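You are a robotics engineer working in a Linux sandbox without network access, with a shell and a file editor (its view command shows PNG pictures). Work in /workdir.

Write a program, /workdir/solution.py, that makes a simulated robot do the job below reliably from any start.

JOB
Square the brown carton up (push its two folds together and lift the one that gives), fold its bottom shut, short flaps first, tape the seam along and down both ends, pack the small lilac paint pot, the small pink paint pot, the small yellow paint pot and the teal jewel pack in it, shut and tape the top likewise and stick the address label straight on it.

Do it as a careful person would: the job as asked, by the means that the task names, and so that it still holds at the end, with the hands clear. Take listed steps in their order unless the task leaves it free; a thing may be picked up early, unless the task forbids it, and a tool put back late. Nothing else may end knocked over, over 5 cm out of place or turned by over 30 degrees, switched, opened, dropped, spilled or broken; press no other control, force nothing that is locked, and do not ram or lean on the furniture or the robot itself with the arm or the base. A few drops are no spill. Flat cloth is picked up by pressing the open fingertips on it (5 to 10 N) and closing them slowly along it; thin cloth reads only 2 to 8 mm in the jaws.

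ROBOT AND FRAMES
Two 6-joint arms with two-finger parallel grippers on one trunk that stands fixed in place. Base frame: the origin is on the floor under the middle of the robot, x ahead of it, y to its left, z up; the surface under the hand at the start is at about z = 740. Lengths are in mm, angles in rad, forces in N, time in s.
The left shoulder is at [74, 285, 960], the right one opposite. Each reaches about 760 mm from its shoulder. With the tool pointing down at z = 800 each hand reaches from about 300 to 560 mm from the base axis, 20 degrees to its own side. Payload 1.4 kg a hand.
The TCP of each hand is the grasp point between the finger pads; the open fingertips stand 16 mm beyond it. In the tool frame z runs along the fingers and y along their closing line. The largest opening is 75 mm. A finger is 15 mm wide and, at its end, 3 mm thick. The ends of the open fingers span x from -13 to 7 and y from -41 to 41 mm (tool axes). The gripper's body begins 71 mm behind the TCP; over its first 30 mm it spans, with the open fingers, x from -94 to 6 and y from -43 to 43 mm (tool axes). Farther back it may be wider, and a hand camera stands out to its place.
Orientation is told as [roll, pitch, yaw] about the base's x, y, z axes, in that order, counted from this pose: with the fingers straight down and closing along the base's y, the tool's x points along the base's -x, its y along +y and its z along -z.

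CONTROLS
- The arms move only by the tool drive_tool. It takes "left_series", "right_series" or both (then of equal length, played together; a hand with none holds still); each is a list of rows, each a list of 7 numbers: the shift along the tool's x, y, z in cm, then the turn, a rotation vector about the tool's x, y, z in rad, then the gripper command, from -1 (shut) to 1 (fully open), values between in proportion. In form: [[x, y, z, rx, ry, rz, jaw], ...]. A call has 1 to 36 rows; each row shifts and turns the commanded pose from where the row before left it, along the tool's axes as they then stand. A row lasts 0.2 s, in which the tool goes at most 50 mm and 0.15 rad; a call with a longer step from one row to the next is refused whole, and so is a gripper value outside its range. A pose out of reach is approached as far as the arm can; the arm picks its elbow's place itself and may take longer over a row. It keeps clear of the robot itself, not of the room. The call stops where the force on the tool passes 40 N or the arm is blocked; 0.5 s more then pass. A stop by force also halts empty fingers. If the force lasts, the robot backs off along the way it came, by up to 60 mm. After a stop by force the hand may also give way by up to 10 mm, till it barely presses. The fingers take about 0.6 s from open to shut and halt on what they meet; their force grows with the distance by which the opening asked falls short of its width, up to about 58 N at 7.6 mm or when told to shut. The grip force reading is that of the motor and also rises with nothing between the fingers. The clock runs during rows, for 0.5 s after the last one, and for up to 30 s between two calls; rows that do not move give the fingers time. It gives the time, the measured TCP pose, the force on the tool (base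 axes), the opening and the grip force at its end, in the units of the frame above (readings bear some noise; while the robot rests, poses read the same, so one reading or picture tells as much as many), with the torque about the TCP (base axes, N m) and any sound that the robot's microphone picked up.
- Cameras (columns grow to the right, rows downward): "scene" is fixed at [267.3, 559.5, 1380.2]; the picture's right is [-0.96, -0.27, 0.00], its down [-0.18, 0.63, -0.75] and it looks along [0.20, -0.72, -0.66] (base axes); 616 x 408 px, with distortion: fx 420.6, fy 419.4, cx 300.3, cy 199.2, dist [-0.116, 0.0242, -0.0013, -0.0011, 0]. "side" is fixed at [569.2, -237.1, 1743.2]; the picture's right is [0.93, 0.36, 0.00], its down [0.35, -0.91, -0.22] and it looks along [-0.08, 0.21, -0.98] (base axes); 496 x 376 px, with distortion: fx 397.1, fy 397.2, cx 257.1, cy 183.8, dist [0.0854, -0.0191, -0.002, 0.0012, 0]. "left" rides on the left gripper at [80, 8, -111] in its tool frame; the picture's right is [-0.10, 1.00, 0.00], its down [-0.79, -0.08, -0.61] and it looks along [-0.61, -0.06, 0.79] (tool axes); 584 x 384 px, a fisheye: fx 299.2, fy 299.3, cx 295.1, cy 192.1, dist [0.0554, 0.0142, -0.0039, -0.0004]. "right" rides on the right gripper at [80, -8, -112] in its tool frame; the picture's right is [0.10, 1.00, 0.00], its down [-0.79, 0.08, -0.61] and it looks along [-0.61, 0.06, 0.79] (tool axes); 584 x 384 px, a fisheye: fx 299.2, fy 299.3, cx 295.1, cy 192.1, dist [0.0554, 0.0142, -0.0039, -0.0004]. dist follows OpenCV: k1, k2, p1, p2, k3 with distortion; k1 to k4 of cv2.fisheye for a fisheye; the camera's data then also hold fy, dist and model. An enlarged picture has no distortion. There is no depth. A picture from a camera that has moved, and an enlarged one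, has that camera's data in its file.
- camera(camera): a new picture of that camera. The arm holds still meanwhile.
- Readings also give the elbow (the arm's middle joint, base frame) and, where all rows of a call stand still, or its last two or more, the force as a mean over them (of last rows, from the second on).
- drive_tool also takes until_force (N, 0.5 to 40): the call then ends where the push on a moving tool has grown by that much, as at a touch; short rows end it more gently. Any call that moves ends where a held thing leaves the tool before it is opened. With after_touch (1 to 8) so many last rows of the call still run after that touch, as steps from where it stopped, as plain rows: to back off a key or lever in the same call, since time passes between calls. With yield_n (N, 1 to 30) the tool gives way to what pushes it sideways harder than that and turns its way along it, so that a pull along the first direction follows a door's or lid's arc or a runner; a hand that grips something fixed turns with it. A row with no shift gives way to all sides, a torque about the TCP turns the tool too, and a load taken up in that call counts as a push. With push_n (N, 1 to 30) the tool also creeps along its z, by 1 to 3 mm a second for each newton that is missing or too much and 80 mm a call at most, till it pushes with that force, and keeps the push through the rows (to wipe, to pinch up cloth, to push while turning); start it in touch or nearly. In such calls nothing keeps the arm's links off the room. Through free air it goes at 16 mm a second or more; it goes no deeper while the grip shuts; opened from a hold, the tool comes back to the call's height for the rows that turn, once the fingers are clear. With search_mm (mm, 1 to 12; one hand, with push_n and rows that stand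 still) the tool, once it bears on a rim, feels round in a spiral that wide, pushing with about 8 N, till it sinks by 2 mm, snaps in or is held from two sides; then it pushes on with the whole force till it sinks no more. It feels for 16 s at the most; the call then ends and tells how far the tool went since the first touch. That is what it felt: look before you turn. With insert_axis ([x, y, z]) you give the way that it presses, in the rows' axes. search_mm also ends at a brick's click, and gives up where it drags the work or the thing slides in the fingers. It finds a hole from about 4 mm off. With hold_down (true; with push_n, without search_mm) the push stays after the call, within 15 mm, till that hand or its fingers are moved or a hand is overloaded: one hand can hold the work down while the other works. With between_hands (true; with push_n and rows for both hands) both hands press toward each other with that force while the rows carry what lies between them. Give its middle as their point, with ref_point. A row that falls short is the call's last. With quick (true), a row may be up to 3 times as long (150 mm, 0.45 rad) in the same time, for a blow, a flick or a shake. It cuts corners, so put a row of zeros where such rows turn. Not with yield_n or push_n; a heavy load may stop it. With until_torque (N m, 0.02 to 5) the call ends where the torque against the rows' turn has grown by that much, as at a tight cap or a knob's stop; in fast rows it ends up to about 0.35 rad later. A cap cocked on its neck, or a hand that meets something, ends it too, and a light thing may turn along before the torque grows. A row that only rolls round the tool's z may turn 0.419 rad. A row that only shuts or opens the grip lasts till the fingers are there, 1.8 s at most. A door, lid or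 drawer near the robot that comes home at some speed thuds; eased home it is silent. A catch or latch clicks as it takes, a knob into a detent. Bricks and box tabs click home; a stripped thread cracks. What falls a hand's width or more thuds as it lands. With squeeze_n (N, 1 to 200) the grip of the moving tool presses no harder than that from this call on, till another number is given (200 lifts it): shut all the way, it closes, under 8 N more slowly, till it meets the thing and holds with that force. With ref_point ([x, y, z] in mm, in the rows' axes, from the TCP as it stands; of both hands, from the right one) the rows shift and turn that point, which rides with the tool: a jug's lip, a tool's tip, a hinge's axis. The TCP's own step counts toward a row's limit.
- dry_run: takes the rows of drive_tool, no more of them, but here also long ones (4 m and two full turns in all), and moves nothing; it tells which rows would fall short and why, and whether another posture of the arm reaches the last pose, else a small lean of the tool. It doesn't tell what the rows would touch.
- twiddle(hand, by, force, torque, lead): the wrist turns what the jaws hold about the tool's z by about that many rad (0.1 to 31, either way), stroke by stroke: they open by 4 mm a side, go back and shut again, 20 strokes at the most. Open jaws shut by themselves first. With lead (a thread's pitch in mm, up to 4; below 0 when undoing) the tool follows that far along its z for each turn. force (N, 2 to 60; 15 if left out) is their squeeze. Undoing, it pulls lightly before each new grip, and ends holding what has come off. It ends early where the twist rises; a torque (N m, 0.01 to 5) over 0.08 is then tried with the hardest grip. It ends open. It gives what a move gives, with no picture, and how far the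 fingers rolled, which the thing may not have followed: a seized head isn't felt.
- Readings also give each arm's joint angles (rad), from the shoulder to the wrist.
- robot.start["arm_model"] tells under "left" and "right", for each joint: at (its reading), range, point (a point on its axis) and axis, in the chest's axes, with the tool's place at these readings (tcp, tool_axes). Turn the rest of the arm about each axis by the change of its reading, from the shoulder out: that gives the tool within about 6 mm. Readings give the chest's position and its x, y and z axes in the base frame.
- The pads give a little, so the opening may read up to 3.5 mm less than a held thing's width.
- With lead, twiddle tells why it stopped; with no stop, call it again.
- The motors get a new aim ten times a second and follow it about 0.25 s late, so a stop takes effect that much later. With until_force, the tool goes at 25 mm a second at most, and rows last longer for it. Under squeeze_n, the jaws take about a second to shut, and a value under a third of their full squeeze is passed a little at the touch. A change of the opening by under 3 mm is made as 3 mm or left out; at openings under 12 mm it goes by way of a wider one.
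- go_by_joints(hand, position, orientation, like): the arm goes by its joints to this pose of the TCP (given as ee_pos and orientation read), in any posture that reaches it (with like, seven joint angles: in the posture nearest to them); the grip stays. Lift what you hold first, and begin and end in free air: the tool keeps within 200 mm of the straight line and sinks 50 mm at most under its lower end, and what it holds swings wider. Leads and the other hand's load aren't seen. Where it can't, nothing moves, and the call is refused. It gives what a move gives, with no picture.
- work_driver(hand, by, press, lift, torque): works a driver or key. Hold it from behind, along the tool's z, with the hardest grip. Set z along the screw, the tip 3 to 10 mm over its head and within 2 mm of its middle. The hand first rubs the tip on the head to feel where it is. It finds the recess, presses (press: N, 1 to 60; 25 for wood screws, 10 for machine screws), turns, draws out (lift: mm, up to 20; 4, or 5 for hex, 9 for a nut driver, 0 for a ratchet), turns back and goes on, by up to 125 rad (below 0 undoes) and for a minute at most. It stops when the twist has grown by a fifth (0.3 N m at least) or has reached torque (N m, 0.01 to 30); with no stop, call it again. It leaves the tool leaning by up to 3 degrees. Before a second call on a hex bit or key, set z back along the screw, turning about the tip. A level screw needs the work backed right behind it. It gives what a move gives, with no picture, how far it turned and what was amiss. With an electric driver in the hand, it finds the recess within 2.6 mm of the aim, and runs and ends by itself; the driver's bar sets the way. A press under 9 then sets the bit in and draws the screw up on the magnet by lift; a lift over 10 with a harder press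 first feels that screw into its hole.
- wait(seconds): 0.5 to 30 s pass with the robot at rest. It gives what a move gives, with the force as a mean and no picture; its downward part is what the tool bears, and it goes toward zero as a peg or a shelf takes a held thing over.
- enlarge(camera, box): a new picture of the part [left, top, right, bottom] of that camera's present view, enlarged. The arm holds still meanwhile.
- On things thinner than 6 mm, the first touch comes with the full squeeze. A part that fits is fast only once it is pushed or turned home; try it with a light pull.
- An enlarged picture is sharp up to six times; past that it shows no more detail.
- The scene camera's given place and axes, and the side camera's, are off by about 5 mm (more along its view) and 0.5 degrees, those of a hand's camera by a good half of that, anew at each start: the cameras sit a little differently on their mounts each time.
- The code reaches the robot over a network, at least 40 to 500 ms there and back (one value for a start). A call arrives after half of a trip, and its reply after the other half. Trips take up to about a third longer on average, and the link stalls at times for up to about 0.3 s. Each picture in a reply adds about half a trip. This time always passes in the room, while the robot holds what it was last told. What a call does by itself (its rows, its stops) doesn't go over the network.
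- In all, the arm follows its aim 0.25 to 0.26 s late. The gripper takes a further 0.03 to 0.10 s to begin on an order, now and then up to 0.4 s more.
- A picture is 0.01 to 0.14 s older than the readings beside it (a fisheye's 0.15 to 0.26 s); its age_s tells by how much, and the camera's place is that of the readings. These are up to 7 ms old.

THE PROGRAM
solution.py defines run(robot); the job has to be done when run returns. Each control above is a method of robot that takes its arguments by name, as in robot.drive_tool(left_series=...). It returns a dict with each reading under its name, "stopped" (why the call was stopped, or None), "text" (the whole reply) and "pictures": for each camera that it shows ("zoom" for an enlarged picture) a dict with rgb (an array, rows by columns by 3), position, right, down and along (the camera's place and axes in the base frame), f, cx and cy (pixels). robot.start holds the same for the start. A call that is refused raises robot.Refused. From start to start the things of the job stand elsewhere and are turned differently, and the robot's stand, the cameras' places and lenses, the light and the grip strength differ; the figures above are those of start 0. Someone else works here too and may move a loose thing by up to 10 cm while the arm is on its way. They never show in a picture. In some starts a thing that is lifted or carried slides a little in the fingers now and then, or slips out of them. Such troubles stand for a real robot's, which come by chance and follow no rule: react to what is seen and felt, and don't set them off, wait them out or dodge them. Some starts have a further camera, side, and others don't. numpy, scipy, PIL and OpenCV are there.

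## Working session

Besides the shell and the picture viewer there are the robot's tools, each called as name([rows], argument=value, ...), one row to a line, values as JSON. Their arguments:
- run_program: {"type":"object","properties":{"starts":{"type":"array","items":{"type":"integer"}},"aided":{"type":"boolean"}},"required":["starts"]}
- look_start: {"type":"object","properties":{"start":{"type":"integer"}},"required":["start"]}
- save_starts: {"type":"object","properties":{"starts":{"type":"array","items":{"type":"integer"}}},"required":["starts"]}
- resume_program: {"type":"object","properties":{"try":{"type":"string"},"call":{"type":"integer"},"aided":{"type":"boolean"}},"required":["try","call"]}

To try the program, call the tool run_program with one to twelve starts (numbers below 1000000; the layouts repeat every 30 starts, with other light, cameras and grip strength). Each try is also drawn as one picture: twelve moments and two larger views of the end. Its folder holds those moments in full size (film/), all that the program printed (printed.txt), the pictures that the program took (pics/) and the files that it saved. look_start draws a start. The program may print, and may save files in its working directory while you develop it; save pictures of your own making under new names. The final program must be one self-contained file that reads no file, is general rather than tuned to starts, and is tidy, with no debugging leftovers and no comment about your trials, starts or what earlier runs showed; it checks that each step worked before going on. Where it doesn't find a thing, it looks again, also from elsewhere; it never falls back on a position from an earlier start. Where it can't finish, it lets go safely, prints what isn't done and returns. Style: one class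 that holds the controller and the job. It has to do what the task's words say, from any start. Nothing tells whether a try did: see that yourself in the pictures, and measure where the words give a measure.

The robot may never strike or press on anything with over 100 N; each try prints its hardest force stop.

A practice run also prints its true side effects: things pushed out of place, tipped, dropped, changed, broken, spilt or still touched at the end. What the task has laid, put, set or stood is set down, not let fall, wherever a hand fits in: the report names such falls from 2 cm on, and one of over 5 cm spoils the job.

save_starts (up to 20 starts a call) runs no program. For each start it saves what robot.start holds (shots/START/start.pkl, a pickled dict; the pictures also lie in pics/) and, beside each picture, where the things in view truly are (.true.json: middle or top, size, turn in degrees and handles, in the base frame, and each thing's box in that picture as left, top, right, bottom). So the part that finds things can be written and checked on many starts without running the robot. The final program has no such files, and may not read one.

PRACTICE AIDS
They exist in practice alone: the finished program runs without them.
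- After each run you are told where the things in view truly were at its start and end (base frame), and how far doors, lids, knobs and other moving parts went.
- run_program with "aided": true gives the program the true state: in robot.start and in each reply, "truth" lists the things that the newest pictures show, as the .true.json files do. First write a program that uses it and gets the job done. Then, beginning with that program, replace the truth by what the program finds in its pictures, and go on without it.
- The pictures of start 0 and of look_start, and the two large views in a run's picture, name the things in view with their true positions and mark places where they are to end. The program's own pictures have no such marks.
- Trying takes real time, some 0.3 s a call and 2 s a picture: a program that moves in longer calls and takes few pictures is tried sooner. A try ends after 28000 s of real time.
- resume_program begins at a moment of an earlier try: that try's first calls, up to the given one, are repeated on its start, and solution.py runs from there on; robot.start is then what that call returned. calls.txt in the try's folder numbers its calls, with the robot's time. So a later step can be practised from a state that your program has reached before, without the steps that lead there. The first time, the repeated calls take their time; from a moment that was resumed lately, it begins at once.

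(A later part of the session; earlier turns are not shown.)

```bash
cd /workdir; cat src/g_goods.py src/k_pack.py dev/tail.py
```

```text
    # ------------------------------------------------------------ the goods

    @staticmethod
    def grasping(hand, name, azimuth, tilt, sideways=0):
        R = lean(azimuth, sideways, tilt)
        way = Way(UP * 773, R, 64, STILL)
        if name == 'jewel pack':
            skew = wrap(azimuth, 180)
            way = Way(UP * (758 + abs(sideways) / 2) - 9 * heading(azimuth - skew), R, min(66 + abs(skew) / 2, OPEN), STILL)
        above = shifted(way, UP * 55 - R[:, 2] * 15)
        return [above], [shifted(way, UP * 30)], [way], [shifted(way, UP * 22, jaw=0)]

    def grasps(self, name, place):
        """The styles in which to take a thing, the most upright first."""
        ahead = bearing(place.at - BASE['right']) - place.yaw
        if name == 'jewel pack':
            square = ahead - wrap(ahead, 180)
            styles = itertools.product([square + d for d in (0, 15, -15, 30, -30)] + [square + 180], range(-24, 61, 8), (0, 12, -12))
            cost = lambda azimuth, tilt, sideways: max(tilt, -2 * tilt) + 1.5 * abs(wrap(azimuth, 180)) + 1.5 * abs(sideways)
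        else:
            styles = itertools.product([ahead + d for d in range(-75, 76, 15)], range(-18, 65, 6), (0, 15, -15))
            cost = lambda azimuth, tilt, sideways: max(tilt, -2 * tilt) + .15 * abs(azimuth - ahead) + 5 * abs(sideways)
        return [(name, *style) for style in sorted(styles, key=lambda style: cost(*style))]

    def take(self, name, depth=0):
        """Pick up one of the goods."""
        for _ in range(4):
            self.stand_by('left')
            self.watch('right', self.middle(name), 230)
            place = self.locate(name, ['right'])
            task = {'right': (self.grasping, self.grasps(name, place))}
            if depth < 2:
                self.clear_for(name, task, depth + 1)
            plan = self.approach(name, task)
            self.follow(plan, 1, step=15)
            self.settle('right')
            self.follow(plan, 2, step=8)
            self.settle('right', tries=1)
            self.relieve('right')
            self.grip('right', 0, squeeze_n=14)
            place, (p, R) = self.places[name], self.pose('right')
            if 36 < self.width('right') < 52:
                if name == 'jewel pack':
                    place = place._replace(yaw=place.yaw + wrap(bearing(R[:, 1]) - 90 - place.yaw, 180))
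                place = place._replace(at=place.at - R[:, 1] * (1, 1, 0) * ((self.middle(name) - p) @ R[:, 1]))
                self.hold = hold_of(name, place, (p, R))
                self.held, self.cargo['right'] = (name, R.T @ turn('z', place.yaw)), self.hold[1]
                self.things.pop(name)
                self.follow(plan, 3, step=8, hold=2)
                if self.holds(name):
                    return
            else:
                self.grip('right', plan['right'][0][0].jaw)
                self.follow(plan, 0, step=15)
        raise Trouble(f'the {name} does not come up')

    def relieve(self, hand):
        """Let a hand that has met the table early stop pressing on it, so that its fingers can move."""
        short = self.pose(hand)[0][2] - self.goal[hand].p[2]
        if short > 3:
            self.move(**{hand: shifted(self.goal[hand], (short + 1) * UP)}, hold=1)

    def holds(self, name):
        """Whether the right hand still has it; if not, it is taken to lie under the hand."""
        if self.width('right') > 30:
            return True
        self.held = self.cargo['right'] = None
        self.move(right=shifted(self.goal['right'], UP * 50, jaw=OPEN))
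        self.note(name, self.places[name]._replace(at=self.goal['right'].p * (1, 1, 0)))
        return False

    def let_go(self):
        self.grip('right', 56)
        self.held = self.cargo['right'] = None

    def free_spots(self, name, passed, blocks, toward):
        """Places for one of the goods, out of the way of some spheres and blocks, each after its cost."""
        spots = MAP[::5, ::5].reshape(-1, 3)
        reach = norm((spots - BASE['right'])[:, :2])
        spots = spots[(self.inset(spots) > 42) & (reach > 200) & (reach < 620)]
        probes = np.c_[spots + UP * 760, np.full(len(spots), 42 if name == 'jewel pack' else 24)]
        others = [CHEST] + [b for other, parts in self.things.items() if other != name for b in parts]
        gap = np.min([clearance(probes, b) for b in others + blocks], 0)
        low = passed[passed[:, 2] - passed[:, 3] < 800]
        if len(low):
            gap = np.minimum(gap, (spatial.distance.cdist(probes[:, :2], low[:, :2]) - low[:, 3]).min(1) - probes[:, 3])
        reach = norm((spots - BASE['right'])[:, :2])
        cost = (4 * np.maximum(55 - gap, 0) + 2 * np.maximum(reach - 440, 0) + 2 * np.maximum(290 - reach, 0)
                + 3 * np.maximum(270 - norm(spots - vec(*WORK, 0)), 0) + .2 * norm(spots - toward))
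        return [(cost[k], spots[k]) for k in np.argsort(cost) if gap[k] > 15][:60]

    def setting(self, name, passed, blocks):
        """The legs by which the right hand sets what it holds down at the best free spot."""
        old, R, best, least = self.places[name].at, self.pose('right')[1], None, math.inf
        for (cost, spot), swing in itertools.product(self.free_spots(name, passed, blocks, old) + [(900, old)], (0, 30, -30, 60, -60)):
            G = turn('z', bearing(spot - BASE['right']) - bearing(old - BASE['right']) + swing) @ R
            way = Way(spot + UP * TABLE - G @ self.hold[0], G, 0, STILL, NOTHING)
            ways = shifted(way, UP * 55), shifted(way, UP * 14), shifted(way, UP * 1.5), shifted(way, UP * 50, jaw=56)
            floor = AMPLE - (least - cost) / 20
            with self.reserving(blocks):
                value = min(AMPLE, self.ease('right', [ways[0], ways[1]._replace(jaw=56), ways[3]], ('table', *HANDS), floor))
            if value > floor:
                best, least = [[way] for way in ways], cost + 20 * (AMPLE - value)
        return best

    def set_down(self, passed=NOTHING, blocks=()):
        """Set what the right hand holds down at a free spot; False if it is lost on the way."""
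        name, axes = self.held
        plan = {'right': self.setting(name, passed, list(blocks))}
        if not self.convey(name, plan['right'][0][0]):
            return False
        self.follow(plan, 1, step=12)
        self.settle('right', tries=1)
        self.follow(plan, 2, step=5)
        p, R = self.pose('right')
        self.let_go()
        self.note(name, Place((p + R @ self.hold[0]) * (1, 1, 0), bearing(R @ axes[:, 0])))
        self.follow(plan, 3, step=15)
        return True

    def relocate(self, name, passed, blocks, depth=0):
        """Set one of the goods down elsewhere, within easy reach."""
        for _ in range(3):
            self.take(name, depth)
            if self.set_down(passed, blocks):
                return
        raise Trouble(f'the {name} keeps slipping')

    def convey(self, name, way):
        """Carry what the right hand holds to a pose; False if it is lost on the way."""
        inward = unit((BASE['right'] - self.goal['right'].p) * (1, 1, 0))
        lifts = [shifted(self.goal['right'], UP * 35 + inward * back) for back in (0, 15, 30, -15)]
        self.move(right=max(lifts, key=lambda lift: min(5, self.ease('right', [lift], ['table']))), step=12)
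        for via in self.route('right', way):
            for _ in range(3):
                if not self.holds(name):
                    return False
                if not self.move(right=via, step=30, by_joints=True):
                    break
        return self.holds(name)

    @contextlib.contextmanager
    def reserving(self, blocks):
        self.things['reserved'] = blocks
        try:
            yield
        finally:
            del self.things['reserved']

    def access(self, name, tilt=90):
        """The room that there is to take one of the goods with the hand tilted by no more than so much."""
        styles = [style for style in self.grasps(name, self.places[name]) if style[2] <= tilt]
        return self.rehearse(name, self.places[name], [{'right': (self.grasping, styles)}], (*GOODS, 'blank'))[0]

    def gather(self):
        """While the blank lies flat, move those of the goods that would be hard to get at beside the standing carton."""
        places = self.usual(PACKING + (0, 1.6 * self.table.yaw), 50 - self.table.yaw / 2), self.usual(WORK + (25, 0), 25)
        blocks = [block(place.at, turn('z', place.yaw), (-120, -85, TABLE), (120, 85, 920)) for place in places]
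        for name in sorted(GOODS, key=lambda name: norm(self.middle(name) - BASE['right'])):
            with self.reserving(blocks):
                later = self.access(name)
            if later < min(self.access(name) - 3, 9) or name in self.in_the_way(NOTHING, blocks):
                self.relocate(name, NOTHING, blocks)

    def make_room(self, passed, blocks, depth=0, spare=None):
        for name in self.in_the_way(passed, blocks):
            if name != spare:
                self.relocate(name, passed, blocks, depth)

    def clear_for(self, name, task, depth=0):
        if self.rehearse(name, self.places[name], [task])[0] < 3:
            self.make_room(self.rehearse(name, self.places[name], [task], GOODS)[1], [], depth, spare=name)

    def position(self, name, mover, ideal, swings, tasks, feet, sweep=0):
        """Clear a place at which some tasks can be done, and have the mover bring a thing there."""
        for bonus in (70, 100, 130, 160, 200, 250, 300, 300):
            station, stop = self.choose_station(name, ideal, swings, tasks, feet, sweep, bonus)
            way = self.on_the_way(name, self.places[name], stop, 0, 9) + self.on_the_way(name, stop, station, sweep, 9)
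            self.make_room(self.rehearse(name, station, tasks, GOODS)[1], sum(way, []))
            if station is self.places[name]:
                return
            mover(stop)

    # ------------------------------------------------------------ turning over and packing

    @staticmethod
    def flipping(hand, R):
        """Pinched near its near end, the carton swings down, is set on its far edge and rolls on onto its taped bottom."""
        out = vec(0, SIDE[hand], 0)

        def pinch(x, z, spin=0, gap=0, force=5.5):
            return touch(vec(x, 0, z) + out * (78.5 + gap), turn('y', spin) @ R, -out, -force * out)

        arc = [(-15 + 220 * s, TABLE + 220 * c, 10) for c, s, _ in map(heading, (10, 20, 30, 38))]
        return ([pinch(-85, 838, 0, 35, 0)], [pinch(-85, 826, 0, 12, 0)], [pinch(-85, 826)],
                [pinch(-70, 880, -5), pinch(-40, 935, -15), pinch(-15, 972, -25), pinch(-15, 972, 10)],
                [pinch(*point) for point in (*arc, (125, 880, 10), (125, 838, 10))], [pinch(125, 838, 10, 0, 0), pinch(125, 845, 10, 40, 0)])

    def turning(self):
        return {h: (self.flipping, [(R,) for R in self.pinches(vec(0, SIDE[h], 0), bearing(vec(*WORK, 0) - BASE[h]) - 25)])
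                for h in HANDS}

    def flip(self):
        for _ in range(3):
            self.set_up(25, range(-24, 25, 6), [self.turning()], sweep=50)
            plan, place = self.approach('carton', self.turning()), self.places['carton']
            self.follow(plan, 1, step=12)
            self.settle(*HANDS)
            self.follow(plan, 2, step=4, hold=2)
            self.follow(plan, 3, step=7, swing=.05, hold=3)
            if norm(self.pose('left')[0] - self.pose('right')[0]) < norm(self.goal['left'].p - self.goal['right'].p) - 18:
                self.move(**{h: shifted(self.goal[h], 40 * SIDE[h] * heading(place.yaw + 90), force=STILL) for h in HANDS})
                self.inspect('carton')
                continue
            self.follow(plan, 4, step=6, swing=.05, hold=3)
            self.follow(plan, 5, step=10)
            self.note('carton', Place(place.at + 38 * heading(place.yaw), place.yaw, (RIM['top'], 90, 0, 0, 0, 0)))
            now = self.inspect('carton')
            if (now.at - place.at) @ heading(place.yaw) < 125:
                return
            self.note('carton', now._replace(shape=place.shape))
        raise Trouble('the carton does not turn over')

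    @staticmethod
    def lowering(hand, slot, hold, sideways, tilt):
        """The hand goes into the carton nearly upright, and leans there so that what it holds comes down at a slot."""
        (foot, cargo), R = hold, lean(0, sideways, tilt)
        way = Way(vec(*slot, FLOOR + 3 - ((cargo[:, :3] - foot) @ R[2]).min()) - R @ foot, R, 0, STILL, cargo)
        down = [way._replace(p=vec(x, way.p[1] * share, way.p[2] + height), R=lean(0, sideways, upright))
                for x, share, height, upright in ((5, .3, 968 - way.p[2], 20), (6, .7, 88, 6), (9, .9, 58, 6), (way.p[0] - 1, 1, 36, tilt - 3))]
        return down[:1], down[1:], [way], [w._replace(jaw=56, cargo=NOTHING) for w in down[::-1]]

    def packing(self, slot, hold):
        """The task of setting one of the goods in the carton, in the styles that keep best off its walls."""
        sides = [block(STILL, turn('z', angle), (half, -200, TABLE), (half + 99, 200, RIM['top'] + FLAP))
                 for angle, half in ((0, 110), (180, 110), (90, 75), (-90, 75))]

        def room_left(style):
            way, spheres = self.lowering('right', *style)[2][0], gripper(56)
            return room(np.c_[way.p + spheres[:, :3] @ way.R.T, spheres[:, 3]], sides).min()

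        styles = [(slot, hold, math.copysign(sideways, slot[1]), tilt) for sideways in (17, 20) for tilt in range(9, 25, 3)]
        return {'right': (self.lowering, sorted(styles, key=room_left, reverse=True)[:2])}

    def lower_into(self, name, slot):
        """Take what the right hand holds down to a slot; returns the plan, or None if the thing is lost on the way."""
        for more in (0, 3, 6):
            task = self.packing(slot + more * np.sign(slot) * (1, .5), self.hold)
            plan = self.approach('carton', task)
            if not self.holds(name):
                return None
            self.follow(plan, 1, step=12)
            self.settle('right')
            self.follow(plan, 2, step=6)
            self.settle('right', tries=1)
            off = self.pose('right')[0] - plan['right'][2][0].p
            if off[2] < 6 + more and norm(off[:2]) < 7 + more:
                return plan
            self.move(right=plan['right'][1][::-1] + plan['right'][0], step=14)
        raise Trouble(f'the {name} does not get down to the carton\'s floor')

    def put_in(self, name, side):
        slot = vec(31 if name == 'jewel pack' else 25, 35 * side)
        for _ in range(4):
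            if self.access(name, 24) < 5:
                self.relocate(name, NOTHING, [])
            self.take(name)
            over = carried(self.places['carton'], self.lowering('right', *self.packing(slot, self.hold)['right'][1][0])[0])[0]
            plan = self.convey(name, over) and self.lower_into(name, slot)
            if plan:
                self.let_go()
                self.follow(plan, 3, step=14, hold=4)
< truncated lines 273-293 >
...         place = self.places['carton']
                self.note('carton', place._replace(yaw=place.yaw + 180, shape=(*place.shape[:2], *np.roll(place.shape[2:], 2))))



# ================================================================ DEV ONLY
import pickle, re, sys, os, time, traceback
np.set_printoptions(precision=1, suppress=True, linewidth=170)
LOG = open('log.txt', 'a')
def log(*a): print(*a, file=LOG, flush=True)
class Dev(Packer):
    n = 0; T = {}; verbose = False
    def call(s, control, **k):
        r = super().call(control, **k); s.n += 1
        s.T = dict(s.T, **{t['name']: t for t in r.get('truth', [])}); s.fresh = {t['name']: t for t in r.get('truth', [])}
        if 'left_ee_pos' in r:
            notes = [l for l in r['text'].split('\n') if l.strip() and not re.match(r'(t:|left_|right_|chest|left joints|right joints|pictures|hardest|stops so)', l)]
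            if (notes or r['stopped']) and not (len(notes) == 1 and 'rip' in notes[0]): log(f'#{s.n} note:', repr(r['stopped']), *notes)
        return r
    def move(s, left=None, right=None, **k):
        st = super().move(left, right, **k)
        if s.verbose: s.report(*[h for h, w in zip(HANDS, (left, right)) if w is not None])
        return st
    def look(s, name):
        v = super().look(name); os.makedirs('views', exist_ok=True); keep(f'views/{s.n:03d}_{name}', (v, s.fresh)); return v
    def report(s, *hands):
        for h in hands:
            p, R = s.pose(h); log(f'#{s.n}', h[0], 'at', p, 'err', p - s.goal[h].p, 'rot', np.degrees(rot_vector(R @ s.goal[h].R.T)), 'F', vec(s.reply.get(h + '_mean force', s.reply[h + '_ft_force'])), 'w', s.width(h))
    def save(s, name=''):
        d = {k: v for k, v in s.__dict__.items() if k not in ('robot', 'reply', 'spy', 'move')}
        pickle.dump(pack(d), open(f'st_{s.n}.pkl', 'wb')); log('== saved', name, 'at call', s.n, 't', s.reply['t'])
    def restore(s, run, n): s.__dict__.update(unpack(pickle.load(open(f'/workdir/runs/{run}/st_{n}.pkl', 'rb'))))
    def bl(s, *a):
        T = getattr(s, 'fresh', {}); o = ''
        for n, t in sorted(T.items(), key=lambda x: x[0].split()[::-1]):
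            if 'now' in t and abs(t['now']) > 1.5 and not (n.endswith('wall') and abs(t['now'] - 90) < 3): o += ' ' + ''.join(w[0] for w in n.split()[2:]).rstrip('f') + '=%d' % t['now']
        t = T.get('brown carton inside'); c = T.get('brown carton')
        log(f'#{s.n}', *a, 'T:', o, t and (t['top'], t['yaw']), c and c.get('tilt'))
def pack(x):
    if isinstance(x, tuple) and hasattr(x, '_fields'): return ('__nt__', type(x).__name__, [pack(v) for v in x])
    if isinstance(x, dict): return {k: pack(v) for k, v in x.items()}
    if isinstance(x, (list, tuple)): return type(x)(pack(v) for v in x)
    return x
def unpack(x):
    if isinstance(x, tuple) and len(x) == 3 and isinstance(x[0], str) and x[0] == '__nt__': return globals()[x[1]](*[unpack(v) for v in x[2]])
    if isinstance(x, dict): return {k: unpack(v) for k, v in x.items()}
    if isinstance(x, (list, tuple)): return type(x)(unpack(v) for v in x)
    return x
def keep(name, x): pickle.dump(pack(x), open(name + '.pkl', 'wb'))
def fetch(f): return unpack(pickle.load(open(f, 'rb')))
def resume(robot, run=None, n=0):
    s = Dev.__new__(Dev); s.robot = robot; s.reply = robot.start
    s.contact = dict.fromkeys(HANDS, 10 * UP); s.cargo = dict.fromkeys(HANDS); s.things = {}
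    if run: s.restore(run, n); return s
    shots, s.mount, s.T, s.fixed = fetch('/workdir/runs/040_start24/shots.pkl'); s.error, s.clear = fetch('/workdir/v/err24.pkl')
    s.command, s.bias, s.load, s.n = {}, {}, dict.fromkeys(HANDS), n; s.goal = {h: Way(jaw=robot.start[h + '_width']) for h in HANDS}
    for h in HANDS:
        s.call('go_by_joints', hand=h, position=s.reply[h + '_ee_pos'], orientation=s.reply[h + '_orientation'])
    for h in HANDS: s.adopt(h)
    return s
def zoom(s, name, P, w=80):
    v = s.__dict__.setdefault('fx', {}).get(name) if name in s.fixed else None
    if v is None: v = s.fx[name] = s.look(name)
    hh, ww = v.rgb.shape[:2]; u, t = project(v, P); u = np.clip(u, w, ww - w); t = np.clip(t, w * hh / ww, hh - w * hh / ww)
    return s.call('enlarge', camera=name, box=[int(u - w), int(t - w * hh / ww), int(u + w), int(t + w * hh / ww)])['pictures']['zoom']
def boxT(s):
    t = s.T.get('brown carton inside'); return vec(t['top']), t['yaw']
def marg(h, ways): return min(inverse(h, w[0], w[1])[1] for w in ways)
def peek(s, hand, P, d, az, tilt, roll=0):
    "hand pose whose camera has P a little above its picture centre, d away"
    R = aim(az, tilt, roll); o, A = s.mount[hand]
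    return Way(vec(P) - R @ (A @ unit(vec(0, -.3, 1))) * d - R @ o, R, OPEN)
def ortho(v, o, G, x0, x1, y0, y1, z, k=.5):
    "plane z of frame (o,G); x to the right, y up; ticks every 10/50"
    im = lookup(v.rgb, project(v, grid(o + G @ vec(x0, y1, z), G[:, 0] * k, -G[:, 1] * k, (x1 - x0) / k, (y1 - y0) / k)), cv2.INTER_CUBIC).copy()
    for x in range(-(-x0 // 10) * 10, x1, 10):
        for y in range(-(-y0 // 10) * 10, y1, 10):
            cv2.circle(im, (int((x - x0) / k), int((y1 - y) / k)), 1 if x % 50 == 0 and y % 50 == 0 else 0, (255, 255, 0), -1)
        if x % 50 == 0: cv2.putText(im, str(x), (int((x - x0) / k) - 8, 10), 0, .33, (255, 255, 255))
    for y in range(-(-y0 // 50) * 50, y1, 50): cv2.putText(im, str(y), (0, int((y1 - y) / k) + 3), 0, .33, (255, 255, 255))
    return im
def show(ims, cols=2, name='a'):
    h, w = max(i.shape[0] for i in ims), max(i.shape[1] for i in ims); W = np.zeros((h * -(-len(ims) // cols), w * cols, 3), np.uint8)
    for k, i in enumerate(ims): W[k // cols * h:k // cols * h + i.shape[0], k % cols * w:k % cols * w + i.shape[1]] = i if i.ndim == 3 else i[..., None]
    cv2.imwrite(f'/workdir/v/{name}.png', W[:, :, ::-1])
def truth_of(T, name):
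    try:
        if name == 'tape gun':
            t = T['red tape gun']; return vec(t['centre']) + turn('z', t['yaw']) @ vec(141.5, -50, 0), t['yaw']
        if name == 'label': t = T['address label']; return vec(t['centre']), t['yaw'] + 90
        if name == 'blank': t = T['brown carton']; return vec(t['centre']), t['yaw'] + 180
        if name == 'carton': t = T['brown carton inside']; return vec(t['top']), t['yaw']
        t = [v for k, v in T.items() if k.endswith(name.replace(' pot', ' paint pot'))][0]; return vec(t['centre']), t['yaw']
    except Exception: return None
def brief(a):
    if isinstance(a, Place): return '(%.0f %.0f %.0f°)' % (*a.at[:2], a.yaw)
    if isinstance(a, (float, np.floating)): return '%.0f' % a
    return str(a) if isinstance(a, (str, int)) else None
def traced(name):
    f = getattr(Packer, name)
    def g(s, *a, **k):
        s.depth = getattr(s, 'depth', 0) + 1; log(f'#{s.n} t{s.reply["t"]:.0f}', '>' * s.depth, name, *filter(None, map(brief, a)))
        try: r = f(s, *a, **k)
        finally: s.depth -= 1
        if name == 'choose_station': log('    station', brief(r[0]), 'stay' if r[0] is s.places[a[0]] else '' if r[1] is r[0] else 'via ' + brief(r[1]))
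        return r
    setattr(Dev, name, g)
def _note(s, name, p):
    if p.doubt is not None and sys._getframe(1).f_code.co_name in ('locate', 'approach', 'seek', 'map_table', 'tell_apart'):
        t = truth_of(getattr(s, 'fresh', {}), name)
        log(f'#{s.n}   saw', name, brief(p), vec(p.shape).round() if len(p.shape) else '', 'm%.2f' % p.match, *(('err', (p.at - t[0])[:2], '%.1f°' % wrap(p.yaw - t[1], 180) * ('pot' not in name)) if t else ()))
        if name in ('blank', 'carton'): s.bl()
    return Packer.note(s, name, p)
Dev.note = _note
def _follow(s, plan, leg, hands=HANDS, **k):
    st = Packer.follow(s, plan, leg, hands, **k)
    if s.verbose is not None: log(f'#{s.n}   leg', leg, *[f'{h[0]} err {(s.pose(h)[0] - s.goal[h].p).round()} F {vec(s.reply[h + "_ft_force"]).round()} w{s.width(h):.0f}' for h in plan if h in hands], st or '')
    if getattr(s, 'spy', None): s.spy()
    return st
Dev.follow = _follow
for _n in ('choose_station relocate take convey seek inspect slide_blank open_blank tip_up draw_in ready_gun swing_gun grasp_gun bring spread fold_shorts fold_longs fetch_gun regrip_gun lay_gun tape tape_seam flip pack put_in lower_into withdraw set_down stick_label peel return_gun close').split():
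    if hasattr(Packer, _n): traced(_n)
def attempt(s, *steps):
    for step in steps:
        name, *a = step if isinstance(step, tuple) else (step,)
        try: getattr(s, name)(*a); s.depth = 0; s.save(name)
        except Exception as e:
            log(traceback.format_exc()[-900:]); print('FAILED', name, repr(e)); return False
    return True
def started(robot):
    s = Dev(robot); s.prepare(); s.save('mapped'); return s
def _map(s, shots):
    keep('shots', (shots, s.mount, s.T, s.fixed)); Packer.map_table(s, shots)
Dev.map_table = _map
def again(robot):
    "resume from the newest state saved on this start at this moment"
    import glob
    start = re.search(r'_start(\d+)', os.getcwd()).group(1)
    for f in sorted(glob.glob(f'/workdir/runs/*_start{start}/log.txt'), reverse=True):
        for n, t in re.findall(r'== saved .* at call (\d+) t ([\d.]+)', open(f).read()):
            if -.15 < robot.start['t'] - float(t) < 6:
                s = resume(robot, f.split('/')[-2], int(n)); [s.__dict__.setdefault(k, v) for k, v in dict(gun_rest=None, held=None, label_skew=None, slips=0, upset=False, closed={'bottom': 0, 'top': 0}).items()]; s.depth = 0; s.packed = list(s.packed); log('resumed', f, n)
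                return s
    raise RuntimeError(f'no state at t {robot.start["t"]}')
def _persist(s, what, step, tries=3):
    def logged():
        try: step()
        except Exception as e:
            log('!! TROUBLE', what, repr(e)[:200], [(f.name, f.lineno) for f in traceback.extract_tb(e.__traceback__) if f.name not in ('g', 'logged', '<lambda>')][-6:]); raise
    if what in getattr(s, 'done', ()): return True
    if getattr(s, 'stop_after', None) in getattr(s, 'done', ()): return True
    ok = Packer.persist(s, what, logged, tries); s.depth = 0
    if ok and 'clear' not in what: s.done = [*getattr(s, 'done', ()), what]; s.save(what.split()[0] + ' ' + what.split()[-1])
    return ok
Dev.persist = _persist
def _saving(name):
    f = getattr(Dev, name)
    def g(s, *a, **k):
        r = f(s, *a, **k); d = s.depth; s.save(name); s.depth = d; return r
    setattr(Dev, name, g)
for _n in ('fold_shorts', 'fold_longs'): _saving(_n)
STEPS = ['find the things', 'square the carton up', 'shut and tape the bottom', 'turn the carton over', 'pack the goods', 'shut and tape the top', 'stick the label on', 'put the tape gun back']
def carry_on(s, first=None, last=None):
    "first, last: indices into STEPS"
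    if first is not None: s.done = STEPS[:first]
    s.stop_after = None if last is None else STEPS[last]; s.work()
def spying(s):
    def spy():
        f = [x.name for x in traceback.extract_stack()]
        if not {'take', 'relocate', 'slide_blank'} & set(f): s.call('camera', camera='side' if 'side' in s.fixed and {'tape_seam', 'put_in'} & set(f) else 'scene'); s.bl()
    s.spy = spy
def _feel(s):
    r = Packer.feel_gun(s); t = s.fresh.get('red tape gun'); (p, R), (g, A) = s.pose('left'), s.gun_grip
    log(f'#{s.n}   grip', g, 'turned', np.degrees(rot_vector(A @ aim(180, 0).T)), *(('centre err', (p + R @ A.T @ (vec(-141.5, 50, 769) - g) - vec(t['centre']))) if t else ())); return r
Dev.feel_gun = _feel
def inside(s):
    t = s.T['brown carton inside']; c, y = vec(t['top']), t['yaw']; Y = s.places['carton'].yaw
    log('   inside', *[f'{n.split()[0]} {((r[0] - c * (1, 1, 0)) @ turn("z", Y + wrap(y - Y, 180))).round()}' + (' %d°' % wrap(r[1] - y, 180)) * ('jewel' in n) for n in s.packed for r in [truth_of(s.T, n)] if r])
def _put(s, *a, f=Dev.put_in):
    f(s, *a)
    if not hasattr(s, 'out'):
        with contextlib.suppress(Exception): inside(s)
        if len(s.packed) != 2: s.save('put')
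Dev.put_in = _put
def _roll(s, *stops, **k):
    h = len(s.heard)
    try: return Packer.roll(s, *stops, **k)
    finally:
        A = turn('z', s.seam.yaw).T @ s.pose('left')[1] @ s.gun_grip[1].T
        if s.verbose is not None: log(f'#{s.n}     roll', vec(stops[-1]), 'at', s.roller_at().round(), 'lean %.0f' % math.degrees(math.atan2(-A[0, 0], -A[2, 0])), s.heard[h:].replace('heard: ', ''), true_roller(s) if tuple(stops[-1][:2]) in ((-126, -26), (-50, 12), (76, 12), (125, -35)) and s.verbose is not None else '')
def true_roller(s):
    try:
        heard = s.heard; s.call('camera', camera='scene'); s.heard = heard; T = s.fresh; end = 'top' if s.places['carton'].shape[0] < 880 else 'bottom'
        a, b = (vec(s.T[f'brown carton {w} {end} flap']['centre']) for w in ('front', 'back')); Y = s.seam.yaw + wrap(s.T['brown carton']['yaw'] + 90 * (abs(wrap(s.T['brown carton']['yaw'] - s.seam.yaw, 180)) > 45) - s.seam.yaw, 180)
        n = heading(Y + 90); g = T['red tape gun']; c, h = vec(g['centre']), vec(g['handles'][0]); m = (a + b) / 2
        return 'TRUE y %.1f z %.0f roll %.1f seamerr %.1f yaw %.1f' % ((c - m) @ n - 1.52 * (h - c) @ n, g['foot_top_z'][0] + 12 - m[2] - 1.7, (h - c) @ n, (s.seam.at - m) @ n, s.seam.yaw - Y)
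    except Exception as e: return repr(e)
Dev.roll = _roll
def _seam(s, *a, f=Dev.tape_seam):
    try: f(s, *a)
    except Trouble as e: log('!! tape pass failed:', e); raise
Dev.tape_seam = _seam
def rolling_log(s):
    "log the roller in the true carton's frame after each move of the left hand while it tapes"
    def move(left=None, right=None, **k):
        st = Dev.move(s, left, right, **k); f = [x.name for x in traceback.extract_stack()]
        if left is not None and 'tape_seam' in f and 'approach' not in f and 'travel' not in f:
            if getattr(s, 'zooming', 0): zoom(s, s.zooming, s.pose('left')[0] + s.pose('left')[1] @ s.contact['left'], 50)
            p, R = s.pose('left'); c, yaw = boxT(s); G = turn('z', s.places['carton'].yaw + wrap(yaw - s.places['carton'].yaw, 180)); top = s.places['carton'].shape[0] + 1.7
            A = G.T @ R @ s.gun_grip[1].T
            log(f'#{s.n}     roller', (p + R @ s.contact['left'] - vec(c[0], c[1], top)) @ G, 'lag', s.roller_lag(), 'lean %.0f axis' % math.degrees(math.atan2(-A[0, 0], -A[2, 0])), np.degrees(A[[0, 2], 2]), 'F', (vec(s.reply['left_ft_force']) @ G).round())
        return st
    s.move = move
def midway(robot, run, n, **places):
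    "resume at any moment from the state saved at call n, with things re-measured from the truth"
    s = resume(robot, run, n); s.depth = 0; s.verbose = False; s.slips = 0; s.upset = False; s.__dict__.setdefault('closed', {'bottom': 0, 'top': 0})
    for h in HANDS: s.goal[h] = s.goal[h]._replace(jaw=robot.start[h + '_width']); s.adopt(h, False)
    for c in s.fixed: s.look(c)
    for g in GOODS:
        t = truth_of(s.T, g)
        if t and g in s.things and norm((t[0] - s.places[g].at)[:2]) > 15: s.note(g, Place(t[0] * (1, 1, 0), t[1]))
    for name, p in places.items(): s.note(name, p)
    return s
```

```bash
cd /workdir; sed -n 84,112p src/k_pack.py; cat src/c_motion.py
```

```text
            self.take(name)
            over = carried(self.places['carton'], self.lowering('right', *self.packing(slot, self.hold)['right'][1][0])[0])[0]
            plan = self.convey(name, over) and self.lower_into(name, slot)
            if plan:
                self.let_go()
                self.follow(plan, 3, step=14, hold=4)
                carton = self.places['carton']
                place, views = Place(carton.at + turn('z', carton.yaw) @ vec(*slot, FLOOR - TABLE), carton.yaw), self.pictures_of(self.middle('carton'))
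                inside = fit(views, KINDS[name].model, place, (8, 10), 16).match > .35
                astray = None if inside else self.search(views, name, norm(MAP - carton.at) > 140)
                if astray is None:
                    return self.packed.append(name)
                self.note(name, astray)
        raise Trouble(f'the {name} does not get into the carton')

    def pack(self):
        """The hand reaches only the carton's far half, so the carton is turned round between two pairs of goods."""
        def handiness(name):
            task = {'right': (self.grasping, self.grasps(name, self.places[name])[:12])}
            return min(self.rehearse(name, self.places[name], [task], floor=0)[0], 10) - norm(self.places[name].at - BASE['right']) / 100

        hold = hold_of(GOODS[0], Place(STILL, 0), self.grasping('right', GOODS[0], 0, 6)[2][0])
        for yaw, side in ((35, 1), (35, -1), (52, 1), (52, -1))[len(self.packed):]:
            self.set_up(yaw, (-10, 0, 10), [self.packing(vec(25, 35 * side), hold)], PACKING, overhang=35)
            self.put_in(max((name for name in GOODS if name not in self.packed), key=handiness), side)
            if len(self.packed) == 2:
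                place = self.places['carton']
                self.note('carton', place._replace(yaw=place.yaw + 180, shape=(*place.shape[:2], *np.roll(place.shape[2:], 2))))

class Packer:
    """The controller and the job."""

    def __init__(self, robot):
        self.robot = robot
        self.reply = robot.start
        self.fixed = [name for name in robot.start['pictures'] if name not in HANDS]
        self.error = {name: np.zeros(18 if name in HANDS else 6) for name in (*HANDS, *self.fixed)}
        self.mount, self.clear, self.command, self.goal, self.bias = {}, {}, {}, {}, {}
        self.load = dict.fromkeys(HANDS)
        self.contact = dict.fromkeys(HANDS, 10 * UP)
        self.cargo = dict.fromkeys(HANDS)
        self.places, self.things, self.packed, self.heard = {}, {}, [], ''
        self.gun_grip, self.gun_home, self.gun_rest = GUN_GRIP, None, None
        self.table = self.held = self.hold = self.label_skew = None
        self.station, self.seam, self.stop, self.steer = None, None, None, 0
        self.closed, self.effort, self.slips = {'bottom': 0, 'top': 0}, 1.1, 0
        self.upset = False
        for hand in HANDS:
            p, R = self.reading(hand)
            view = make_view(hand, robot.start['pictures'][hand])
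            self.mount[hand] = (view.at - p) @ R, R.T @ view.R
            self.goal[hand] = Way(jaw=OPEN)
            self.adopt(hand)

    # ------------------------------------------------------------ motion

    def call(self, control, **arguments):
        reply = getattr(self.robot, control)(**arguments)
        if 'left_ee_pos' in reply:
            self.reply = reply
            self.heard += ''.join(line for line in reply['text'].splitlines() if line.startswith('heard'))
        return reply

    def reading(self, hand):
        angles = Rotation.from_euler('xyz', self.reply[hand + '_orientation'])
        return vec(self.reply[hand + '_ee_pos']), angles.as_matrix() @ FINGERS_DOWN

    def width(self, hand):
        return self.reply[hand + '_width']

    def joints(self, hand):
        """The joints as read, and the torques that they bear."""
        q = inverse(hand, *self.reading(hand))[0]
        beyond = inverse(hand, *self.command[hand])[0] - q
        return q, own_weight(chain(hand, q)) + GAIN * (beyond - np.clip(beyond, -FRICTION, FRICTION) * .7)

    @staticmethod
    def deviation(error, torque):
        """True joint angles less those read."""
        return error[6:12] - FLEX * torque - PLAY * np.tanh(torque / GAIN / .01)

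    def true_pose(self, hand, joints, error):
        p, R = chain(hand, joints[0] + self.deviation(error, joints[1]))[:2]
        return BASE[hand] + error[:3] + rot(error[3:6]) @ (p - BASE[hand]), rot(error[3:6]) @ R

    def pose(self, hand):
        return self.true_pose(hand, self.joints(hand), self.error[hand])

    def solve(self, hand, pose):
        """The true joint angles for a pose, and their margin."""
        shift, tilt = self.error[hand][:3], rot(self.error[hand][3:6])
        return inverse(hand, BASE[hand] + (pose[0] - BASE[hand] - shift) @ tilt, tilt.T @ pose[1])

    def adopt(self, hand, known=True):
        """Take the place where a hand stands as its goal; unless it is known to be so, command it first."""
        self.command[hand] = self.reading(hand)
        if not known:
            with contextlib.suppress(self.robot.Refused):
                self.call('go_by_joints', hand=hand, position=self.reply[hand + '_ee_pos'],
                          orientation=self.reply[hand + '_orientation'])
        self.bias[hand] = np.zeros(6)
        self.goal[hand] = Way(*self.pose(hand), self.goal[hand].jaw, np.zeros(3))

    def order(self, hand, q, bias, force):
        """The pose to command so that the arm truly stands at q while it exerts the force."""
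        c = chain(hand, q)
        torque = joint_torque(c, c.p + c.R @ self.contact[hand], force)
        if self.load[hand]:
            weight, centre = self.load[hand]
            torque = torque + joint_torque(c, c.p + c.R @ centre, weight * UP)
        q = q + bias + torque / GAIN - self.deviation(self.error[hand], own_weight(c) + torque)
        return chain(hand, np.clip(q, Q_MIN + .004, Q_MAX - .004))[:2]

    @staticmethod
    def between(hand, a, b, count, by_joints=False):
        """So many even steps from pose a to pose b."""
        shares = np.arange(1, count + 1) / count
        if by_joints:
            qa, qb = inverse(hand, *a[:2])[0], inverse(hand, *b[:2])[0]
            return [chain(hand, qa + (qb - qa) * s)[:2] for s in shares[:-1]] + [tuple(b[:2])]
        w = rot_vector(a[1].T @ b[1])
        return [(a[0] + (b[0] - a[0]) * s, a[1] @ rot(w * s)) for s in shares]

    @staticmethod
    def stride(a, b, step, swing):
        return max(norm(b[0] - a[0]) / step, norm(rot_vector(a[1].T @ b[1])) / swing)

    def move(self, left=None, right=None, step=25, swing=.1, by_joints=False, hold=0, **options):
        """Lead the hands together through their waypoints; returns why they stopped, if they did."""
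        routes = {h: w if isinstance(w, list) else [w] for h, w in zip(HANDS, (left, right)) if w is not None}
        paths = {h: [self.goal[h]] for h in routes}
        for i in range(max(map(len, routes.values()))):
            ends = {h: Way(*(old if new is None else new
                             for new, old in zip(Way(*route[min(i, len(route) - 1)]), paths[h][-1])))
                    for h, route in routes.items()}
            count = max(1, *(math.ceil(norm(ends[h].force - paths[h][-1].force) / 3) for h in routes))
            while True:
                legs = {h: self.between(h, paths[h][-1], ends[h], count, by_joints) for h in routes}
                excess = max(self.stride(a, b, step, swing)
                             for h in routes for a, b in zip([paths[h][-1]] + legs[h], legs[h]))
                if excess <= 1.001:
                    break
                count = max(count + 1, int(count * excess))
            for h in routes:
                forces = np.linspace(paths[h][-1].force, ends[h].force, count + 1)[1:]
                paths[h] += [Way(*pose, ends[h].jaw, force) for pose, force in zip(legs[h], forces)]
        plans = {}
        for h, path in paths.items():
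            path += [path[-1]] * hold
            solved = [self.solve(h, way) for way in path]
            if min(margin for _, margin in solved[1:]) < min(solved[0][1], 0) - .06:
                raise Trouble(f'a pose is out of the {h} arm\'s reach')
            bias, plans[h] = self.bias[h], []
            for (before, _), (q, _), way in zip(solved, solved[1:], path[1:]):
                bias = np.clip(bias + 4 * (q - before), np.minimum(bias, -FRICTION), np.maximum(bias, FRICTION))
                plans[h].append((self.order(h, q, bias, way.force), way, bias))
        return self.play(plans, **options)

    def play(self, plans, **options):
        """Send planned commands as rows, in as many calls as they take."""
        rows, states = {h: [] for h in plans}, {h: [] for h in plans}
        now = dict(self.command)
        for steps in zip(*plans.values()):
            count = 1 + int(max(self.stride(now[h], step[0], 49, .147) for h, step in zip(plans, steps)))
            for h, (command, way, bias) in zip(plans, steps):
                for pose in self.between(h, now[h], command, count):
                    p, R = now[h]
                    rows[h].append(np.r_[(pose[0] - p) @ R / 10, rot_vector(R.T @ pose[1]),
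                                         np.clip(2 * way.jaw / OPEN - 1, -1, 1)].tolist())
                    states[h].append((pose, way, bias))
                    now[h] = pose
        for first in range(0, len(rows[h]), 36):
            reply = self.call('drive_tool', **{h + '_series': rows[h][first:first + 36] for h in plans}, **options)
            for h in plans:
                self.command[h], self.goal[h], self.bias[h] = states[h][first:first + 36][-1]
            known = 'commanded pose is now' in reply['text']
            if reply['stopped'] or known or 'out of reach' in reply['text']:
                for h in plans:
                    self.adopt(h, known)
                return reply['stopped'] or 'ended early'
        return None

    def settle(self, *hands, tolerance=1.5, tries=2):
        """Work off what friction leaves between free hands and their goals."""
        for _ in range(tries):
            plans = {}
            for h in hands:
                way, pose = self.goal[h], self.pose(h)
                if self.stride(pose, way, tolerance, .012) > 1:
                    q, bias = self.solve(h, way)[0], self.bias[h]
                    lack = q - self.solve(h, pose)[0]
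                    bias = bias + np.clip(3 * lack, np.minimum(-FRICTION - bias, lack), np.maximum(FRICTION - bias, lack))
                    bias = np.clip(bias, -4 * FRICTION, 4 * FRICTION)
                    plans[h] = [(self.order(h, q, bias, way.force), way, bias)] * 2
            if not plans:
                return
            self.play(plans)

    def anchored(self, hand, legs):
        """Some legs, moved to where a hand has come to rest, so that it no longer strains toward its goal."""
        (p, R), goal = self.pose(hand), self.goal[hand]
        self.goal[hand], self.bias[hand] = goal._replace(p=p, R=R), np.zeros(6)
        return [[shifted(way, p - goal.p, R=R @ goal.R.T @ way.R) for way in leg] for leg in legs]

    def swing_to(self, left=None, right=None, hold=0):
        return self.move(left, right, step=45, swing=.14, by_joints=True, hold=hold)

    def spheres(self, hand, q, way=Way(), true=True):
        """Spheres that cover an arm in a posture: as it truly stands, or as its controller takes it to."""
        jaw, error = self.goal[hand].jaw if way.jaw is None else way.jaw, self.error[hand]
        if not true:
            return body(chain(hand, q - error[6:12]), jaw)
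        spheres = body(chain(hand, q), jaw, self.cargo[hand] if way.cargo is None else way.cargo)
        spheres[:, :3] = BASE[hand] + error[:3] + (spheres[:, :3] - BASE[hand]) @ rot(error[3:6]).T
        return spheres

    def gaps(self, hand, q, way, ignore=()):
        """Room (mm) that a posture leaves to the table, the chest, its own upper arm, the other arm and each thing."""
        def to_robot(spheres, true):
            tool, arm = np.split(spheres, [-len(ARM)])
            theirs = None if other in ignore else self.spheres(other, self.solve(other, self.goal[other])[0], true=true)
            return vec(clearance(spheres, CHEST).min() + 3 + 5 * true, min(clearance(tool, SHOULDER[hand]).min() + 8, apart(tool, arm[:6])),
                       math.inf if theirs is None else apart(spheres, theirs) - (8 if true else 20))

        other, own = HANDS[hand == 'left'], self.spheres(hand, q, way)
        robot = to_robot(own, True)
        if robot.min() < 45:
            robot = np.minimum(robot, to_robot(self.spheres(hand, q, way, False), False))
        heights = own[:, 2] - own[:, 3] - TABLE
        if 'table' in ignore:
            heights[:2 * len(FINGER)] += 28
            heights[2 * len(FINGER) + len(PALM):-len(ARM)] += 28
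        return np.r_[heights.min(), robot, room(own, [b for name, blocks in self.things.items() if name not in ignore for b in blocks])]

    def ease(self, hand, ways, ignore=(), floor=-math.inf):
        """The least room that some poses leave, with 0.01 rad to a joint's limit counted as 1 mm.

        It is not worked out in full once it falls to the floor.
        """
        least, postures = math.inf, []
        for way in ways:
            q, margin = self.solve(hand, way)
            least = min(least, 100 * margin - 100 * (margin < 0))
            postures.append(q)
            if least <= floor:
                return least
        for q, way in zip(postures, ways):
            least = min(least, self.gaps(hand, q, way, ignore).min())
            if least <= floor:
                break
        return least

    def route(self, hand, way, shyness=.1):
        """Waypoints that lead a hand to a pose round everything known; it draws away from what its ends are close to."""
        now = self.goal[hand]
        wide = Way(jaw=max(now.jaw, way.jaw or 0))
        start, end = self.solve(hand, now)[0], self.solve(hand, way)[0]
        ends = [(q, self.gaps(hand, q, wide) - 3) for q in (start, end)]

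        def span(a, b):
            return abs((b - a) * vec(400, 400, 400, 240, 200, 160)).max()

        def fits(q):
            need = np.min([gaps + shyness * max(span(q, at) - 25, 0) for at, gaps in ends], 0)
            outreach = (chain(hand, q).origins[4] - BASE[hand]) @ heading(-SIDE[hand] * math.degrees(q[0]))
            bent = q[2] >= min(.7, start[2], end[2])
            return outreach > 70 and bent and (self.gaps(hand, q, wide) >= np.minimum(need, 22)).all()

        def free(a, b):
            return all(fits(a + (b - a) * share) for share in (np.arange(2 + span(a, b) // 12) * .618 + .5) % 1)

        def pose_of(q):
            return Way(*self.true_pose(hand, (q, np.zeros(6)), np.r_[self.error[hand][:6], np.zeros(6)]), way.jaw)

        if free(start, end):
            return [way]
        rng = np.random.default_rng(0)
        seen = [start], [end]
        lifted = [self.solve(hand, shifted(pose, lift * UP))[0] for lift in (70, 140, 220, 300) for pose in (now, way)]
        for k in range(400 if shyness else 1500):
            q = (start, end, (start + end) / 2)[k % 3] + rng.normal(size=6) * min(.15 + k / 300, .9) + vec(0, -.2, 0, 0, 0, 0)
            q = np.clip(lifted[k] if k < len(lifted) else q, Q_MIN + .1, Q_MAX - .1)
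            if not fits(q) or norm(self.solve(hand, pose_of(q))[0] - q) > .1:
                continue
            for side in (0, 1):
                if free(seen[side][0], q):
                    for mate in sorted(seen[1 - side], key=lambda m: norm(m - q) + norm(m - seen[1 - side][0]))[:4]:
                        if free(q, mate):
                            vias = (mate, q) if side else (q, mate)
                            return [pose_of(via) for via in vias if via is not start and via is not end] + [way]
                    seen[side].append(q)
        if shyness:
            return self.route(hand, way, 0)
        raise Trouble(f'the {hand} arm finds no way round the things on the table')

    def travel(self, hold=0, **ways):
        """Take one hand after the other to its pose, first the one whose pose is freer of the other arm.

        A hand that runs into something goes back the way it came.
        """
        leeway = {hand: self.gaps(hand, self.solve(hand, way)[0], way)[3] for hand, way in ways.items()}
        order = sorted(ways, key=leeway.get, reverse=True)
        if leeway[order[0]] < 12 and len(order) > 1:
            self.stand_by(order[1])
        for hand in order:
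            for shyness in (.1, .3, .5):
                start, route = self.goal[hand], self.route(hand, ways[hand], shyness)
                if not self.swing_to(**{hand: route}, hold=hold):
                    break
            else:
                raise HeldUp(f'the {hand} arm is held up on its way')
            if self.stride(self.pose(hand), self.goal[hand], 38, .2) > 1:
                self.swing_to(**{hand: route[-2::-1] + [start]})
                raise HeldUp(f'the {hand} hand has run into something')

    def stand_by(self, hand):
        if self.stride(self.goal[hand], PARK[hand], 20, .2) > 1:
            self.travel(**{hand: PARK[hand]._replace(jaw=OPEN if self.cargo[hand] is None else 0)})

    def grip(self, hand, jaw, **options):
        return self.move(**{hand: Way(jaw=jaw)}, hold=4, **options)

    def begin(self):
        """Make the commanded poses known, then clear the table's view."""
        for h in HANDS:
            self.adopt(h, False)
        self.swing_to(**PARK)
```

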